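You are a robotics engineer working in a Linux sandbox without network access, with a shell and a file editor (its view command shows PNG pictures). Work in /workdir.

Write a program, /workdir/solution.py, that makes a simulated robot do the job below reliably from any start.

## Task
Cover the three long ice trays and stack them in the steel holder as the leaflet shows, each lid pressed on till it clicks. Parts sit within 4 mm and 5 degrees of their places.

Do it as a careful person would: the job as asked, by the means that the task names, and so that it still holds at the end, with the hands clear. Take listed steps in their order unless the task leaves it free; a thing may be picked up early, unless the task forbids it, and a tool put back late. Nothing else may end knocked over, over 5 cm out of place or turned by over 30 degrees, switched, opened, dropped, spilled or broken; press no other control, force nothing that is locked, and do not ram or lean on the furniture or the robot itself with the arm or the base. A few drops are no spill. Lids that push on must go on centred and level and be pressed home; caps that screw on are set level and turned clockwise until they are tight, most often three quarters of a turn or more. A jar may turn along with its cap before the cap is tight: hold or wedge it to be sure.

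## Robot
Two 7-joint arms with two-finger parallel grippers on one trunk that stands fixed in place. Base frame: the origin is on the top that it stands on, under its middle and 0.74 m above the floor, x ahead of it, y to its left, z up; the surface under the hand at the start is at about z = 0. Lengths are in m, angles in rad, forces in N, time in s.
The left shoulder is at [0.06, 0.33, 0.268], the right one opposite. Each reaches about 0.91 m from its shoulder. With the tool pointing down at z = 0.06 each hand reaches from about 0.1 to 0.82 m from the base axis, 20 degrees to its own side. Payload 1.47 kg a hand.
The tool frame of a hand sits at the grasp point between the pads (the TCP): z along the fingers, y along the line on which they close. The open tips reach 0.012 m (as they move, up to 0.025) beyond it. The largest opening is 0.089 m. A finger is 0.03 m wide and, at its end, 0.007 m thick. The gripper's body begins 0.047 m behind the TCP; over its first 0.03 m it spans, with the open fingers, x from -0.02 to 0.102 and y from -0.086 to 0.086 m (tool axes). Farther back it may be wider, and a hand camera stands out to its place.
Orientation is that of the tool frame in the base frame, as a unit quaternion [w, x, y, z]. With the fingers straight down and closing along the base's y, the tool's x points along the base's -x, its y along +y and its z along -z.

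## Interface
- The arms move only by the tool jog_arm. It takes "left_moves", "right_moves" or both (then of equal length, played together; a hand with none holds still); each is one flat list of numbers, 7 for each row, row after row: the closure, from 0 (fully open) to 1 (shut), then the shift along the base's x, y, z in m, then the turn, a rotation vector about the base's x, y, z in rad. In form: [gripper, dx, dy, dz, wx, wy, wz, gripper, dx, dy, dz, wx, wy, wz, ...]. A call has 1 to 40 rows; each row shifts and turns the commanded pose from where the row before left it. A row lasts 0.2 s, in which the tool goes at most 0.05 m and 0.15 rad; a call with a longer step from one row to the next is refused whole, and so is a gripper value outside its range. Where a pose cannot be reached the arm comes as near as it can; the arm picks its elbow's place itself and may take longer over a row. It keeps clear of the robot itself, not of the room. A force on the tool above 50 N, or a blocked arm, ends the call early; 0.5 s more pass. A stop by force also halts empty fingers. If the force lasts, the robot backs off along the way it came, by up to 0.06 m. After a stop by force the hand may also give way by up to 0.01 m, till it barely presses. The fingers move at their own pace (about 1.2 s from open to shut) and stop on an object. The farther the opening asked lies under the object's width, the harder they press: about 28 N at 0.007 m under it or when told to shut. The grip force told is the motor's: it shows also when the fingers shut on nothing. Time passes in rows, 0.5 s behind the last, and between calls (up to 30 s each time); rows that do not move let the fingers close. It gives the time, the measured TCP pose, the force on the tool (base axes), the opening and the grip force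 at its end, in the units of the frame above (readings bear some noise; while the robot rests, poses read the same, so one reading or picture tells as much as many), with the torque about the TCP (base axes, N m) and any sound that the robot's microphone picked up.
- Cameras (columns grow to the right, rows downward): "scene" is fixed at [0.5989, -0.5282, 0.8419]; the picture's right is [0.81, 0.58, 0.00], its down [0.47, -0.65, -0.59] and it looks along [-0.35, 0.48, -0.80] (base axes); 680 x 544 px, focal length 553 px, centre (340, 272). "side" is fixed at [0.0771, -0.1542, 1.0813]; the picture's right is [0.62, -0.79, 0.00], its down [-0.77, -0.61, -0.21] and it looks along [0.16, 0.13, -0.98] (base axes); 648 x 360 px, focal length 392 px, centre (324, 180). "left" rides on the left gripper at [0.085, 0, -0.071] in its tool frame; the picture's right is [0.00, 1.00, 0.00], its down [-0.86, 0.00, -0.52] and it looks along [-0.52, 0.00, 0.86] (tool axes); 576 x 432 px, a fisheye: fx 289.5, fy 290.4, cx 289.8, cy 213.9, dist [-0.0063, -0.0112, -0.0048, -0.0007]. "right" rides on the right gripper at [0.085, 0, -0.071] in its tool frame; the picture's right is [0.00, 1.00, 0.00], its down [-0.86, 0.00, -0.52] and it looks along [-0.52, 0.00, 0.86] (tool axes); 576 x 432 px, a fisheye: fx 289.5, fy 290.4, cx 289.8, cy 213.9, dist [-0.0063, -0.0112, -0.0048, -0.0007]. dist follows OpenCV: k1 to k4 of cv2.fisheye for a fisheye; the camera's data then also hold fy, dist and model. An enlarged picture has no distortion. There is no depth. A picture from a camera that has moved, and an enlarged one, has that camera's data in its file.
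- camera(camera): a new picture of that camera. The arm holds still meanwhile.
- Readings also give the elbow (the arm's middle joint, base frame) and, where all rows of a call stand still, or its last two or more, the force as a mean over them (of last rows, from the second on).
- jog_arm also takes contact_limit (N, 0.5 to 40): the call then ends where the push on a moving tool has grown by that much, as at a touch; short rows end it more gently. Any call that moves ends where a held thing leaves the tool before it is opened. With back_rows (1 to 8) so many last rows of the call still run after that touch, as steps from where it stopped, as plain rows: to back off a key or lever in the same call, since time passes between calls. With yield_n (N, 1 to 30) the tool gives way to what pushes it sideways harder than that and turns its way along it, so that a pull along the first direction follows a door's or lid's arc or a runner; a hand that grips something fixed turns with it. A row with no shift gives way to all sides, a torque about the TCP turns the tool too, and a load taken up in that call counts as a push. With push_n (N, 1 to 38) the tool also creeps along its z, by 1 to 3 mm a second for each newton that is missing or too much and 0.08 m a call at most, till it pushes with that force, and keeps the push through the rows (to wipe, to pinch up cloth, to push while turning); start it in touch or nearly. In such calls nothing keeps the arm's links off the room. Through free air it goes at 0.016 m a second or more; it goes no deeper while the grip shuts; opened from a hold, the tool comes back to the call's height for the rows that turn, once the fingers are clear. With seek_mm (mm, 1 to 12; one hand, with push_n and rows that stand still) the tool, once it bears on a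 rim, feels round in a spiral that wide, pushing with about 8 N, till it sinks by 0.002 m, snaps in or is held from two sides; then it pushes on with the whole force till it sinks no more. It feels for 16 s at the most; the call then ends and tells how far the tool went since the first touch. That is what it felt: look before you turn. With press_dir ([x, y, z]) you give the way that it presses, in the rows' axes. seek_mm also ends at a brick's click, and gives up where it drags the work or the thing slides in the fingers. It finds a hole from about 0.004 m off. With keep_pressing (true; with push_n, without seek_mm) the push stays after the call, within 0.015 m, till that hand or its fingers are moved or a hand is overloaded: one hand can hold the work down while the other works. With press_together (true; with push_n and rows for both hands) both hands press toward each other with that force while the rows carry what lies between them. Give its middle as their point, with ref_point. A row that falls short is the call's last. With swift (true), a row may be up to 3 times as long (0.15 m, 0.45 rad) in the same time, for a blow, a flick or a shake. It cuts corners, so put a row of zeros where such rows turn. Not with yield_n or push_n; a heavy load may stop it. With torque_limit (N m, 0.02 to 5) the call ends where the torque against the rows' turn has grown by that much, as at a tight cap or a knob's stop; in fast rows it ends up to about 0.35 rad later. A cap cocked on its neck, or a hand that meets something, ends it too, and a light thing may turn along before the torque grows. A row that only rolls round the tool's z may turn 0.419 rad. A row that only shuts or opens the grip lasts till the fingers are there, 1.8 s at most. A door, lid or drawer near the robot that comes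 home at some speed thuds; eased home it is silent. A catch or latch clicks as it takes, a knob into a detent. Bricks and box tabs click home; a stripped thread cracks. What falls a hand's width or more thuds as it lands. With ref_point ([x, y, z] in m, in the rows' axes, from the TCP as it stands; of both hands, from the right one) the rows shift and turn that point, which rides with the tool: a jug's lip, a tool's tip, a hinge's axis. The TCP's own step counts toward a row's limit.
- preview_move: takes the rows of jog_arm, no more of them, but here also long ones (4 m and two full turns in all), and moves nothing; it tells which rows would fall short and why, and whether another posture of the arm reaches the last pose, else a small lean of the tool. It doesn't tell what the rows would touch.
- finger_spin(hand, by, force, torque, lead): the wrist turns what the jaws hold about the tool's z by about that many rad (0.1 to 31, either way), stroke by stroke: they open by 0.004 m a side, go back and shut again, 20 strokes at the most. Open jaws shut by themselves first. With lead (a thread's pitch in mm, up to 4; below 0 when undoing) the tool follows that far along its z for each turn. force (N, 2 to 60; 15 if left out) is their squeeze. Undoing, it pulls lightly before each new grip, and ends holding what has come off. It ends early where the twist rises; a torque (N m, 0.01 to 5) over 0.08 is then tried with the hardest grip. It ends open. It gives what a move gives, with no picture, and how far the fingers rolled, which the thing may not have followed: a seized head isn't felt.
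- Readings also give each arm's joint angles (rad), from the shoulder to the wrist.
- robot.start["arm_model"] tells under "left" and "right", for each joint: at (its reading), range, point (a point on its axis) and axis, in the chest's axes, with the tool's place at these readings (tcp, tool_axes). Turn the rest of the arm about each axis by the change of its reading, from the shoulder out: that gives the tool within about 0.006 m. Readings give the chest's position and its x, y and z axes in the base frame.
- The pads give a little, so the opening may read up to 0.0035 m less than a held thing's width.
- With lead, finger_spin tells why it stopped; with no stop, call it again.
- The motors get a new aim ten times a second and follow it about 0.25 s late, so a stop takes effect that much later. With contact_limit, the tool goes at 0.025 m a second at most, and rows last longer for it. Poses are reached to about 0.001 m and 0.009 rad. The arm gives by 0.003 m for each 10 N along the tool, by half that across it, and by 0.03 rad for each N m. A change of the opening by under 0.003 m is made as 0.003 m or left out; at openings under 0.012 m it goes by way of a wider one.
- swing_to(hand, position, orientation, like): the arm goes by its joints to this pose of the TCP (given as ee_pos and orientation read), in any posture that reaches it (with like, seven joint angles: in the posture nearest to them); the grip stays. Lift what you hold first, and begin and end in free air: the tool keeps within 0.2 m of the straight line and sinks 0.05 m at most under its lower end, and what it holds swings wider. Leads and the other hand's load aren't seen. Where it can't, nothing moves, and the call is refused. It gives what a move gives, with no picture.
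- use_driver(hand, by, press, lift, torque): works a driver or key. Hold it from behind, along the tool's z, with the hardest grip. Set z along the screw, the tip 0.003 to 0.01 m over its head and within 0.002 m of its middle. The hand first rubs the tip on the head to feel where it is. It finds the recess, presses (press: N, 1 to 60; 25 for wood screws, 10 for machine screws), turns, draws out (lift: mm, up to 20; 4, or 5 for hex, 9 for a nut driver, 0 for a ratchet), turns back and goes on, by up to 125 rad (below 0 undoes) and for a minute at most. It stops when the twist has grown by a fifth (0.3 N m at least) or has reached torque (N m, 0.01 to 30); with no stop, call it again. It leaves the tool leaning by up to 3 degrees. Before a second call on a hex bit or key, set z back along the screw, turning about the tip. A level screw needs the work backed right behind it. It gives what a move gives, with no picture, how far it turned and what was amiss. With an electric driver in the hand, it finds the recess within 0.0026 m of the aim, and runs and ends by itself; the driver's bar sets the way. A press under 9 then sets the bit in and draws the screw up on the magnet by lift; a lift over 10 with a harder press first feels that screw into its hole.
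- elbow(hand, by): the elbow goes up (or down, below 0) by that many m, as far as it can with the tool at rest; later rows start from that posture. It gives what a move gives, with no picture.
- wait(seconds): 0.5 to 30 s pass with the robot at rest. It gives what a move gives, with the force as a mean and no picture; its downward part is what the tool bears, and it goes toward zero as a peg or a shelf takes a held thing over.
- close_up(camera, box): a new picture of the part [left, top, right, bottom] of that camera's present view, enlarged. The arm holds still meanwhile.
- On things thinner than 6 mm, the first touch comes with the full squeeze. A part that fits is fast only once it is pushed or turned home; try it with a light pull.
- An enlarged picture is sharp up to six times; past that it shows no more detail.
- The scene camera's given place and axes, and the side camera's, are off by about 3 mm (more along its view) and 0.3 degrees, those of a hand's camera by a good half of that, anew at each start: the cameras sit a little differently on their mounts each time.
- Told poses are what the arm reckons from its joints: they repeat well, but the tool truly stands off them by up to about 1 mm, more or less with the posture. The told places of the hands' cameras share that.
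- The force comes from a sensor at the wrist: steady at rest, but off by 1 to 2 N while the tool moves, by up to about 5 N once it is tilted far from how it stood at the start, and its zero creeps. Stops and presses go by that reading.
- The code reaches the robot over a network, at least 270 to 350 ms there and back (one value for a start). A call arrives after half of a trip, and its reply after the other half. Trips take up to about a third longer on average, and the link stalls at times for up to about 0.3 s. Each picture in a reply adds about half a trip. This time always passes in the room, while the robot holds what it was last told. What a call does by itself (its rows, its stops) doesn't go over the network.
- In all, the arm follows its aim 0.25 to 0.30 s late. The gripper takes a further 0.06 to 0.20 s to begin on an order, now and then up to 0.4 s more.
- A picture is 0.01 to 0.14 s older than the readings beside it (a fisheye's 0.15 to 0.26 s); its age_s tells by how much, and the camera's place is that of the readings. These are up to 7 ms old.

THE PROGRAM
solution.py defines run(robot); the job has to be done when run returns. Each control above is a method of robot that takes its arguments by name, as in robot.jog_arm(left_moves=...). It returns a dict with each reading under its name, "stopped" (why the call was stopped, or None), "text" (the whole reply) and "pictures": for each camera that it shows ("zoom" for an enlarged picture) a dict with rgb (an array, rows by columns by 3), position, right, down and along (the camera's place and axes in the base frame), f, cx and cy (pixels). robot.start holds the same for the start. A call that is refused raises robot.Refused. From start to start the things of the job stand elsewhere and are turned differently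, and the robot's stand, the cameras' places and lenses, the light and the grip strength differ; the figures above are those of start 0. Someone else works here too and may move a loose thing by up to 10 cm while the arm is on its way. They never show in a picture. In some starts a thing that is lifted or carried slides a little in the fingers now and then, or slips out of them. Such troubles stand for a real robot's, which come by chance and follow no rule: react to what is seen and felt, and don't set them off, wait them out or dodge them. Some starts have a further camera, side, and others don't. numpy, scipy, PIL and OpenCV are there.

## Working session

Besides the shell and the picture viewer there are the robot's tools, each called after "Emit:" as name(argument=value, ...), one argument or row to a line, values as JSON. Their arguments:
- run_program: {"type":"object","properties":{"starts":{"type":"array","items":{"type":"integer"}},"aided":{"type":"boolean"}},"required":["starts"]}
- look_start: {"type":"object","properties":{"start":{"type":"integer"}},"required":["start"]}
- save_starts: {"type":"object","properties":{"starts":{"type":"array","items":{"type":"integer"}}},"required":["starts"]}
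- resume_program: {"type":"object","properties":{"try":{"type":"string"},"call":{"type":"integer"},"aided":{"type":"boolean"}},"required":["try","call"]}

Start 0 reads:
time_s: 0.0
left_ee_pos: [0.3521, 0.1712, 0.323]
left_orientation: [0.0, -0.001, 1.0, 0.0]
left_ft_force: [0.0, 0.0, 0.0]
left_wrist_torque: [0.0, 0.0, 0.0]
left_finger_gap: 0.0888
left_grasp_force: 0.0
left_joint angles: [0.929, -0.532, -0.328, 2.232, -0.166, 1.421, -2.471]
left_elbow: [0.0099, 0.425, 0.5458]
right_ee_pos: [0.3401, -0.1947, 0.3688]
right_orientation: [0.0, 0.0, 1.0, 0.0]
right_ft_force: [0.0, 0.0, 0.0]
right_wrist_torque: [0.0, 0.0, 0.0]
right_finger_gap: 0.0888
right_grasp_force: 0.0
right_joint angles: [1.105, -0.635, -0.436, 2.135, -0.253, 1.595, -2.403]
right_elbow: [0.019, -0.461, 0.5319]
chest position: [0.0001, 0.0, 0.2679]
chest axes: [[1.0, 0.0004, 0.0], [-0.0004, 1.0, 0.0], [0.0, 0.0, 1.0]]
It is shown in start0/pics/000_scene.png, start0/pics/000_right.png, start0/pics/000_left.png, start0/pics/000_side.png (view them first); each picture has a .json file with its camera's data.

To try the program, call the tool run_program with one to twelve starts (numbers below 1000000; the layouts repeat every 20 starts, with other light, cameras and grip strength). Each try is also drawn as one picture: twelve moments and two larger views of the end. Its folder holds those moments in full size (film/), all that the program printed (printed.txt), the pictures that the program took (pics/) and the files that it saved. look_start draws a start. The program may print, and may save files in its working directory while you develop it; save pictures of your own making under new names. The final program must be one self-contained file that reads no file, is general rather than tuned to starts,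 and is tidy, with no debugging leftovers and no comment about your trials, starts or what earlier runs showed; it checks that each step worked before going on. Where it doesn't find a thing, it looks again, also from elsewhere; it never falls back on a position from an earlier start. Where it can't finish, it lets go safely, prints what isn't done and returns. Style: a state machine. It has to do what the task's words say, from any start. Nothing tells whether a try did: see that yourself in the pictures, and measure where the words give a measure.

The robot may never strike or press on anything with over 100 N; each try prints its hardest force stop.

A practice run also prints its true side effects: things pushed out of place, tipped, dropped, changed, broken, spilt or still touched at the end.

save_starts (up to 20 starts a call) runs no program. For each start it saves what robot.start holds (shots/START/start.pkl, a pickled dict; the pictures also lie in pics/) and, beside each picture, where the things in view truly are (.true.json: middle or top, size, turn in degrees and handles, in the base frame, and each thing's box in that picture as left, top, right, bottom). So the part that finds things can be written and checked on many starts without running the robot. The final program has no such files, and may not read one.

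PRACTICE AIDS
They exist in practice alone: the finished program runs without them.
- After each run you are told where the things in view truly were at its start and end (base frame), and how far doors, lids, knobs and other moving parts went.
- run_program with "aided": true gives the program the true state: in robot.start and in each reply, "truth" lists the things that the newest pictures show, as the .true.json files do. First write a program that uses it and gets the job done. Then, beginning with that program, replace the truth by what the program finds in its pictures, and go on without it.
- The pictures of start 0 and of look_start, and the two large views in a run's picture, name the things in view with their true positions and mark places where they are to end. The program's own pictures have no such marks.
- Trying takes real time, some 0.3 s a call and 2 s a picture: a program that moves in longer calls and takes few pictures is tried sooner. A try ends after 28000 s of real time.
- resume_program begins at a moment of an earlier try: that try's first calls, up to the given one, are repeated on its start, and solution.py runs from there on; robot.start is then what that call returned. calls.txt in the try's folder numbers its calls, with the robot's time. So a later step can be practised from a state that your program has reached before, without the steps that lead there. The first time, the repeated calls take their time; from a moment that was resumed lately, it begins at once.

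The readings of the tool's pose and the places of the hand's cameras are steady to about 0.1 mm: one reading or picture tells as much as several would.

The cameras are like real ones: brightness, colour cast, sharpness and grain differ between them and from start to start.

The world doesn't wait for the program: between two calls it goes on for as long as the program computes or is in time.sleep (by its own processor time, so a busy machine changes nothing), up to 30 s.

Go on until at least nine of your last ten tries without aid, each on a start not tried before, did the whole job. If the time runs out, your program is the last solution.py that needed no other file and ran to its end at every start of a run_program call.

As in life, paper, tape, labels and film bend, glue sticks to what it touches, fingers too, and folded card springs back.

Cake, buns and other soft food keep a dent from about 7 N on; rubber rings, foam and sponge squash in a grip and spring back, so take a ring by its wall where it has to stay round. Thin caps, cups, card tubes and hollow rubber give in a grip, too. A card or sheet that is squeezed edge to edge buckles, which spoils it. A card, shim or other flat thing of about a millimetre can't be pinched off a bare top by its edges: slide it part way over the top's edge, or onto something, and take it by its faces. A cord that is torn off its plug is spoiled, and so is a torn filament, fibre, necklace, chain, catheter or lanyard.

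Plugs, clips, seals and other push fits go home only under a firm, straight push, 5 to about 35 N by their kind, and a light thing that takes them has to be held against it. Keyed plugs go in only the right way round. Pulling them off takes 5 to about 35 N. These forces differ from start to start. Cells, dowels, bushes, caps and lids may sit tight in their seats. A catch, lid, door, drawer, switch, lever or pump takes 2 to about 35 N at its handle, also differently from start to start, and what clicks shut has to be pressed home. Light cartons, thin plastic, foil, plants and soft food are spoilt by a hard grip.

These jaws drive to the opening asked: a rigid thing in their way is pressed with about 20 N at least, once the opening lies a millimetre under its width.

```bash
cd /workdir; ls -laR . | head -50; cat start0/pics/*.json; nproc; free -g; python3 -V
```

```text
.:
total 16
drwxr-xr-x  4 agent agent 4096 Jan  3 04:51 .
drwxr-xr-x 22 root  root  4096 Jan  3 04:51 ..
drwxr-xr-x  2 agent agent 4096 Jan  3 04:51 pics
drwxr-xr-x  3 agent agent 4096 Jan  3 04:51 start0

./pics:
total 8
drwxr-xr-x 2 agent agent 4096 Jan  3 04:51 .
drwxr-xr-x 4 agent agent 4096 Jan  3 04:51 ..

./start0:
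total 12
drwxr-xr-x 3 agent agent 4096 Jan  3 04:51 .
drwxr-xr-x 4 agent agent 4096 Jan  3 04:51 ..
drwxr-xr-x 2 agent agent 4096 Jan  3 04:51 pics

./start0/pics:
total 1664
drwxr-xr-x 2 agent agent   4096 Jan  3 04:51 .
drwxr-xr-x 3 agent agent   4096 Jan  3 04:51 ..
-rw-r--r-- 1 agent agent    272 Jan  1  1970 000_left.json
-rw-r--r-- 1 agent agent 395152 Jan  1  1970 000_left.png
-rw-r--r-- 1 agent agent    272 Jan  1  1970 000_right.json
-rw-r--r-- 1 agent agent 390805 Jan  1  1970 000_right.png
-rw-r--r-- 1 agent agent    198 Jan  1  1970 000_scene.json
-rw-r--r-- 1 agent agent 532820 Jan  1  1970 000_scene.png
-rw-r--r-- 1 agent agent    197 Jan  1  1970 000_side.json
-rw-r--r-- 1 agent agent 348630 Jan  1  1970 000_side.png
{"position": [0.2657, 0.1707, 0.395], "right": [-0.0021, 1.0, 0.0022], "down": [0.8562, 0.0007, 0.5166], "along": [0.5166, 0.003, -0.8562], "f": 289.5, "cx": 289.8, "cy": 213.9, "fy": 290.4, "dist": [-0.0063, -0.0112, -0.0048, -0.0007], "model": "fisheye", "age_s": 0.189}{"position": [0.2559, -0.1937, 0.4392], "right": [-0.0011, 1.0, 0.0019], "down": [0.8563, 0.0, 0.5165], "along": [0.5165, 0.0022, -0.8563], "f": 289.5, "cx": 289.8, "cy": 213.9, "fy": 290.4, "dist": [-0.0063, -0.0112, -0.0048, -0.0007], "model": "fisheye", "age_s": 0.204}{"position": [0.5989, -0.5282, 0.8419], "right": [0.8116, 0.5842, 0.0], "down": [0.4701, -0.6531, -0.5937], "along": [-0.3468, 0.4819, -0.8047], "f": 552.9, "cx": 340.0, "cy": 272.0, "age_s": 0.029}{"position": [0.0771, -0.1542, 1.0813], "right": [0.6193, -0.7851, 0.0], "down": [-0.7682, -0.606, -0.2067], "along": [0.1623, 0.128, -0.9784], "f": 391.7, "cx": 324.0, "cy": 180.0, "age_s": 0.051}2
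               total        used        free      shared  buff/cache   available
Mem:               3           0           3           0           0           3
Swap:              0           0           0
Python 3.13.15
```

View /workdir/start0/pics/000_scene.png

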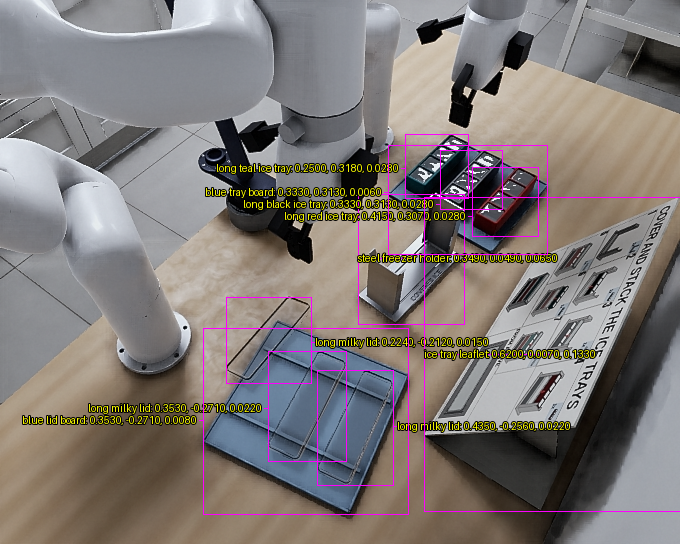

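View /workdir/start0/pics/000_right.png

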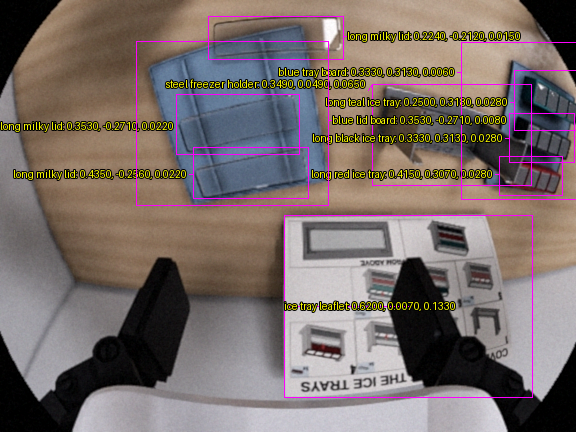

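View /workdir/start0/pics/000_left.png

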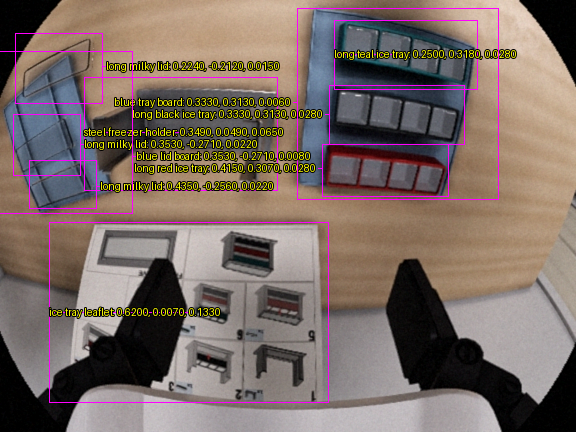

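View /workdir/start0/pics/000_side.png

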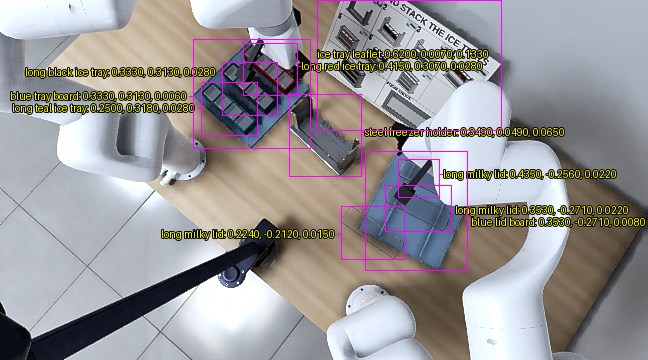

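Emit:
save_starts(
  starts=[0,1,2,3,4,5,6,7,8,9,10,11,12,13,14,15,16,17,18,19],
)

```text
shots/0: start.pkl, pics/000_scene.true.json, pics/000_right.true.json, pics/000_left.true.json, pics/000_side.true.json
shots/1: start.pkl, pics/000_scene.true.json, pics/000_right.true.json, pics/000_left.true.json, pics/000_side.true.json
shots/2: start.pkl, pics/000_scene.true.json, pics/000_right.true.json, pics/000_left.true.json, pics/000_side.true.json
shots/3: start.pkl, pics/000_scene.true.json, pics/000_right.true.json, pics/000_left.true.json, pics/000_side.true.json
shots/4: start.pkl, pics/000_scene.true.json, pics/000_right.true.json, pics/000_left.true.json, pics/000_side.true.json
shots/5: start.pkl, pics/000_scene.true.json, pics/000_right.true.json, pics/000_left.true.json, pics/000_side.true.json
shots/6: start.pkl, pics/000_scene.true.json, pics/000_right.true.json, pics/000_left.true.json, pics/000_side.true.json
shots/7: start.pkl, pics/000_scene.true.json, pics/000_right.true.json, pics/000_left.true.json, pics/000_side.true.json
shots/8: start.pkl, pics/000_scene.true.json, pics/000_right.true.json, pics/000_left.true.json, pics/000_side.true.json
shots/9: start.pkl, pics/000_scene.true.json, pics/000_right.true.json, pics/000_left.true.json, pics/000_side.true.json
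shots/10: start.pkl, pics/000_scene.true.json, pics/000_right.true.json, pics/000_left.true.json, pics/000_side.true.json
shots/11: start.pkl, pics/000_scene.true.json, pics/000_right.true.json, pics/000_left.true.json, pics/000_side.true.json
shots/12: start.pkl, pics/000_scene.true.json, pics/000_right.true.json, pics/000_left.true.json, pics/000_side.true.json
shots/13: start.pkl, pics/000_scene.true.json, pics/000_right.true.json, pics/000_left.true.json, pics/000_side.true.json
shots/14: start.pkl, pics/000_scene.true.json, pics/000_right.true.json, pics/000_left.true.json, pics/000_side.true.json
shots/15: start.pkl, pics/000_scene.true.json, pics/000_right.true.json, pics/000_left.true.json, pics/000_side.true.json
shots/16: start.pkl, pics/000_scene.true.json, pics/000_right.true.json, pics/000_left.true.json, pics/000_side.true.json
shots/17: start.pkl, pics/000_scene.true.json, pics/000_right.true.json, pics/000_left.true.json, pics/000_side.true.json
shots/18: start.pkl, pics/000_scene.true.json, pics/000_right.true.json, pics/000_left.true.json, pics/000_side.true.json
shots/19: start.pkl, pics/000_scene.true.json, pics/000_right.true.json, pics/000_left.true.json, pics/000_side.true.json
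```

```bash
cd /workdir; ls shots/0 shots/0/pics; cat shots/0/pics/000_scene.true.json; echo; python3 -c "
import pickle
d=pickle.load(open('shots/0/start.pkl','rb'))
for k,v in d.items():
    if k=='pictures':
        for c,p in v.items(): print(c,{a:(b if a!='rgb' else b.shape) for a,b in p.items()})
    else: print(k,v)
"; pip list 2>/dev/null
```

```text
shots/0:
pics
start.pkl

shots/0/pics:
000_left.json
000_left.png
000_left.true.json
000_right.json
000_right.png
000_right.true.json
000_scene.json
000_scene.png
000_scene.true.json
000_side.json
000_side.png
000_side.true.json
{"time_s": 0.0, "things": [{"name": "steel freezer holder", "centre": [0.349, 0.049, 0.065], "size": [0.204, 0.09, 0.13], "yaw": 84.0, "tilt": 0, "foot_top_z": [0.0, 0.13], "box": [358, 194, 464, 324]}, {"name": "long black ice tray", "centre": [0.333, 0.313, 0.028], "size": [0.172, 0.048, 0.04], "yaw": -94.0, "tilt": 0, "foot_top_z": [0.008, 0.048], "box": [440, 150, 502, 209]}, {"name": "long red ice tray", "centre": [0.415, 0.307, 0.028], "size": [0.172, 0.048, 0.04], "yaw": -94.0, "tilt": 0, "foot_top_z": [0.008, 0.048], "box": [472, 167, 538, 236]}, {"name": "long teal ice tray", "centre": [0.25, 0.318, 0.028], "size": [0.172, 0.048, 0.04], "yaw": -94.0, "tilt": 0, "foot_top_z": [0.008, 0.048], "box": [405, 134, 468, 198]}, {"name": "long milky lid", "centre": [0.224, -0.212, 0.015], "size": [0.177, 0.053, 0.013], "yaw": 92.0, "tilt": 14, "foot_top_z": [0.0, 0.03], "box": [226, 297, 311, 383]}, {"name": "long milky lid", "centre": [0.353, -0.271, 0.022], "size": [0.177, 0.053, 0.013], "yaw": -79.0, "tilt": 0, "foot_top_z": [0.015, 0.028], "box": [268, 351, 346, 461]}, {"name": "long milky lid", "centre": [0.435, -0.256, 0.022], "size": [0.177, 0.053, 0.013], "yaw": -79.0, "tilt": 0, "foot_top_z":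 [0.015, 0.028], "box": [317, 370, 393, 485]}, {"name": "blue tray board", "centre": [0.333, 0.313, 0.006], "size": [0.24, 0.25, 0.011], "yaw": -94.0, "tilt": 0, "foot_top_z": [0.0, 0.011], "box": [388, 145, 547, 254]}, {"name": "blue lid board", "centre": [0.353, -0.271, 0.008], "size": [0.24, 0.25, 0.015], "yaw": -79.0, "tilt": 0, "foot_top_z": [0.0, 0.015], "box": [203, 328, 408, 514]}, {"name": "ice tray leaflet", "centre": [0.62, 0.007, 0.133], "size": [0.42, 0.193, 0.265], "yaw": -89.0, "tilt": 0, "foot_top_z": [0.0, 0.265], "box": [424, 197, 680, 511]}]}
stopped None
text time_s: 0.0
left_ee_pos: [0.3521, 0.1712, 0.323]
left_orientation: [0.0, -0.001, 1.0, 0.0]
left_ft_force: [0.0, 0.0, 0.0]
left_wrist_torque: [0.0, 0.0, 0.0]
left_finger_gap: 0.0888
left_grasp_force: 0.0
left_joint angles: [0.929, -0.532, -0.328, 2.232, -0.166, 1.421, -2.471]
left_elbow: [0.0099, 0.425, 0.5458]
right_ee_pos: [0.3401, -0.1947, 0.3688]
right_orientation: [0.0, 0.0, 1.0, 0.0]
right_ft_force: [0.0, 0.0, 0.0]
right_wrist_torque: [0.0, 0.0, 0.0]
right_finger_gap: 0.0888
right_grasp_force: 0.0
right_joint angles: [1.105, -0.635, -0.436, 2.135, -0.253, 1.595, -2.403]
right_elbow: [0.019, -0.461, 0.5319]
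chest position: [0.0001, 0.0, 0.2679]
chest axes: [[1.0, 0.0004, 0.0], [-0.0004, 1.0, 0.0], [0.0, 0.0, 1.0]]
time_s 0.0
left_ee_pos [0.3521, 0.1712, 0.323]
left_orientation [0.0, -0.001, 1.0, 0.0]
left_ft_force [0.0, 0.0, 0.0]
left_wrist_torque [0.0, 0.0, 0.0]
left_finger_gap 0.0888
left_grasp_force 0.0
left_joint angles [0.929, -0.532, -0.328, 2.232, -0.166, 1.421, -2.471]
left_elbow [0.0099, 0.425, 0.5458]
right_ee_pos [0.3401, -0.1947, 0.3688]
right_orientation [0.0, 0.0, 1.0, 0.0]
right_ft_force [0.0, 0.0, 0.0]
right_wrist_torque [0.0, 0.0, 0.0]
right_finger_gap 0.0888
right_grasp_force 0.0
right_joint angles [1.105, -0.635, -0.436, 2.135, -0.253, 1.595, -2.403]
right_elbow [0.019, -0.461, 0.5319]
chest position [0.0001, 0.0, 0.2679]
chest axes [[1.0, 0.0004, 0.0], [-0.0004, 1.0, 0.0], [0.0, 0.0, 1.0]]
scene {'position': array([ 0.5989, -0.5282,  0.8419]), 'right': array([0.8116, 0.5842, 0.    ]), 'down': array([ 0.4701, -0.6531, -0.5937]), 'along': array([-0.3468,  0.4819, -0.8047]), 'f': 552.9, 'cx': 340.0, 'cy': 272.0, 'age_s': 0.029, 'rgb': (544, 680, 3)}
right {'position': array([ 0.2559, -0.1937,  0.4392]), 'right': array([-0.0011,  1.    ,  0.0019]), 'down': array([0.8563, 0.    , 0.5165]), 'along': array([ 0.5165,  0.0022, -0.8563]), 'f': 289.5, 'cx': 289.8, 'cy': 213.9, 'fy': 290.4, 'dist': array([-0.0063, -0.0112, -0.0048, -0.0007]), 'model': 'fisheye', 'age_s': 0.204, 'rgb': (432, 576, 3)}
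left {'position': array([0.2657, 0.1707, 0.395 ]), 'right': array([-0.0021,  1.    ,  0.0022]), 'down': array([8.562e-01, 7.000e-04, 5.166e-01]), 'along': array([ 0.5166,  0.003 , -0.8562]), 'f': 289.5, 'cx': 289.8, 'cy': 213.9, 'fy': 290.4, 'dist': array([-0.0063, -0.0112, -0.0048, -0.0007]), 'model': 'fisheye', 'age_s': 0.189, 'rgb': (432, 576, 3)}
side {'position': array([ 0.0771, -0.1542,  1.0813]), 'right': array([ 0.6193, -0.7851,  0.    ]), 'down': array([-0.7682, -0.606 , -0.2067]), 'along': array([ 0.1623,  0.128 , -0.9784]), 'f': 391.7, 'cx': 324.0, 'cy': 180.0, 'age_s': 0.051, 'rgb': (360, 648, 3)}
arm_model {'left': {'at': [0.92852, -0.5332, -0.32795, 2.23245, -0.1665, 1.4214, -2.47208], 'range': [[-3.05433, 3.05433], [-2.02458, 2.05949], [-3.05433, 3.05433], [-0.05236, 3.15905], [-3.05433, 3.05433], [-1.65806, 3.10669], [-3.05433, 3.05433]], 'point': [[0.06, 0.33, 0.0], [0.06, 0.33, 0.0], [-0.0292, 0.4492, 0.2524], [0.01, 0.4251, 0.2776], [0.2926, 0.2182, 0.302], [0.2926, 0.2182, 0.302], [0.3522, 0.1711, 0.2049]], 'axis': [[0.0, 0.0, -1.0], [0.8007, 0.5991, 0.0], [0.3045, -0.4069, -0.8612], [0.5919, 0.7893, -0.1637], [-0.7759, 0.6129, 0.1496], [0.6199, 0.7847, 0.0001], [0.0006, -0.0006, 1.0]], 'slides': [False, False, False, False, False, False, False], 'tcp': [0.3521, 0.1712, 0.0551], 'tool_axes': [[-1.0, -0.0009, 0.0006], [-0.0009, 1.0, 0.0006], [-0.0006, 0.0006, -1.0]]}, 'right': {'at': [1.10479, -0.6353, -0.43686, 2.13401, -0.25342, 1.59575, -2.40262], 'range': [[-3.05433, 3.05433], [-2.02458, 2.05949], [-3.05433, 3.05433], [-0.05236, 3.15905], [-3.05433, 3.05433], [-1.65806, 3.10669], [-3.05433, 3.05433]], 'point': [[0.06, -0.33, 0.0], [0.06, -0.33, 0.0], [-0.0181, -0.4853, 0.2359], [0.0189, -0.4611, 0.2641], [0.2837, -0.2462, 0.3476], [0.2837, -0.2462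, 0.3476], [0.3399, -0.195, 0.2506]], 'axis': [[0.0, 0.0, 1.0], [-0.8934, 0.4493, 0.0], [-0.2666, -0.5302, 0.8049], [-0.6565, 0.7113, 0.2511], [0.739, 0.6733, 0.025], [-0.6735, 0.7392, 0.0005], [-0.0003, 0.0004, -1.0]], 'slides': [False, False, False, False, False, False, False], 'tcp': [0.3399, -0.1949, 0.1008], 'tool_axes': [[-1.0, 0.0001, 0.0003], [0.0001, 1.0, 0.0004], [-0.0003, 0.0004, -1.0]]}}
```

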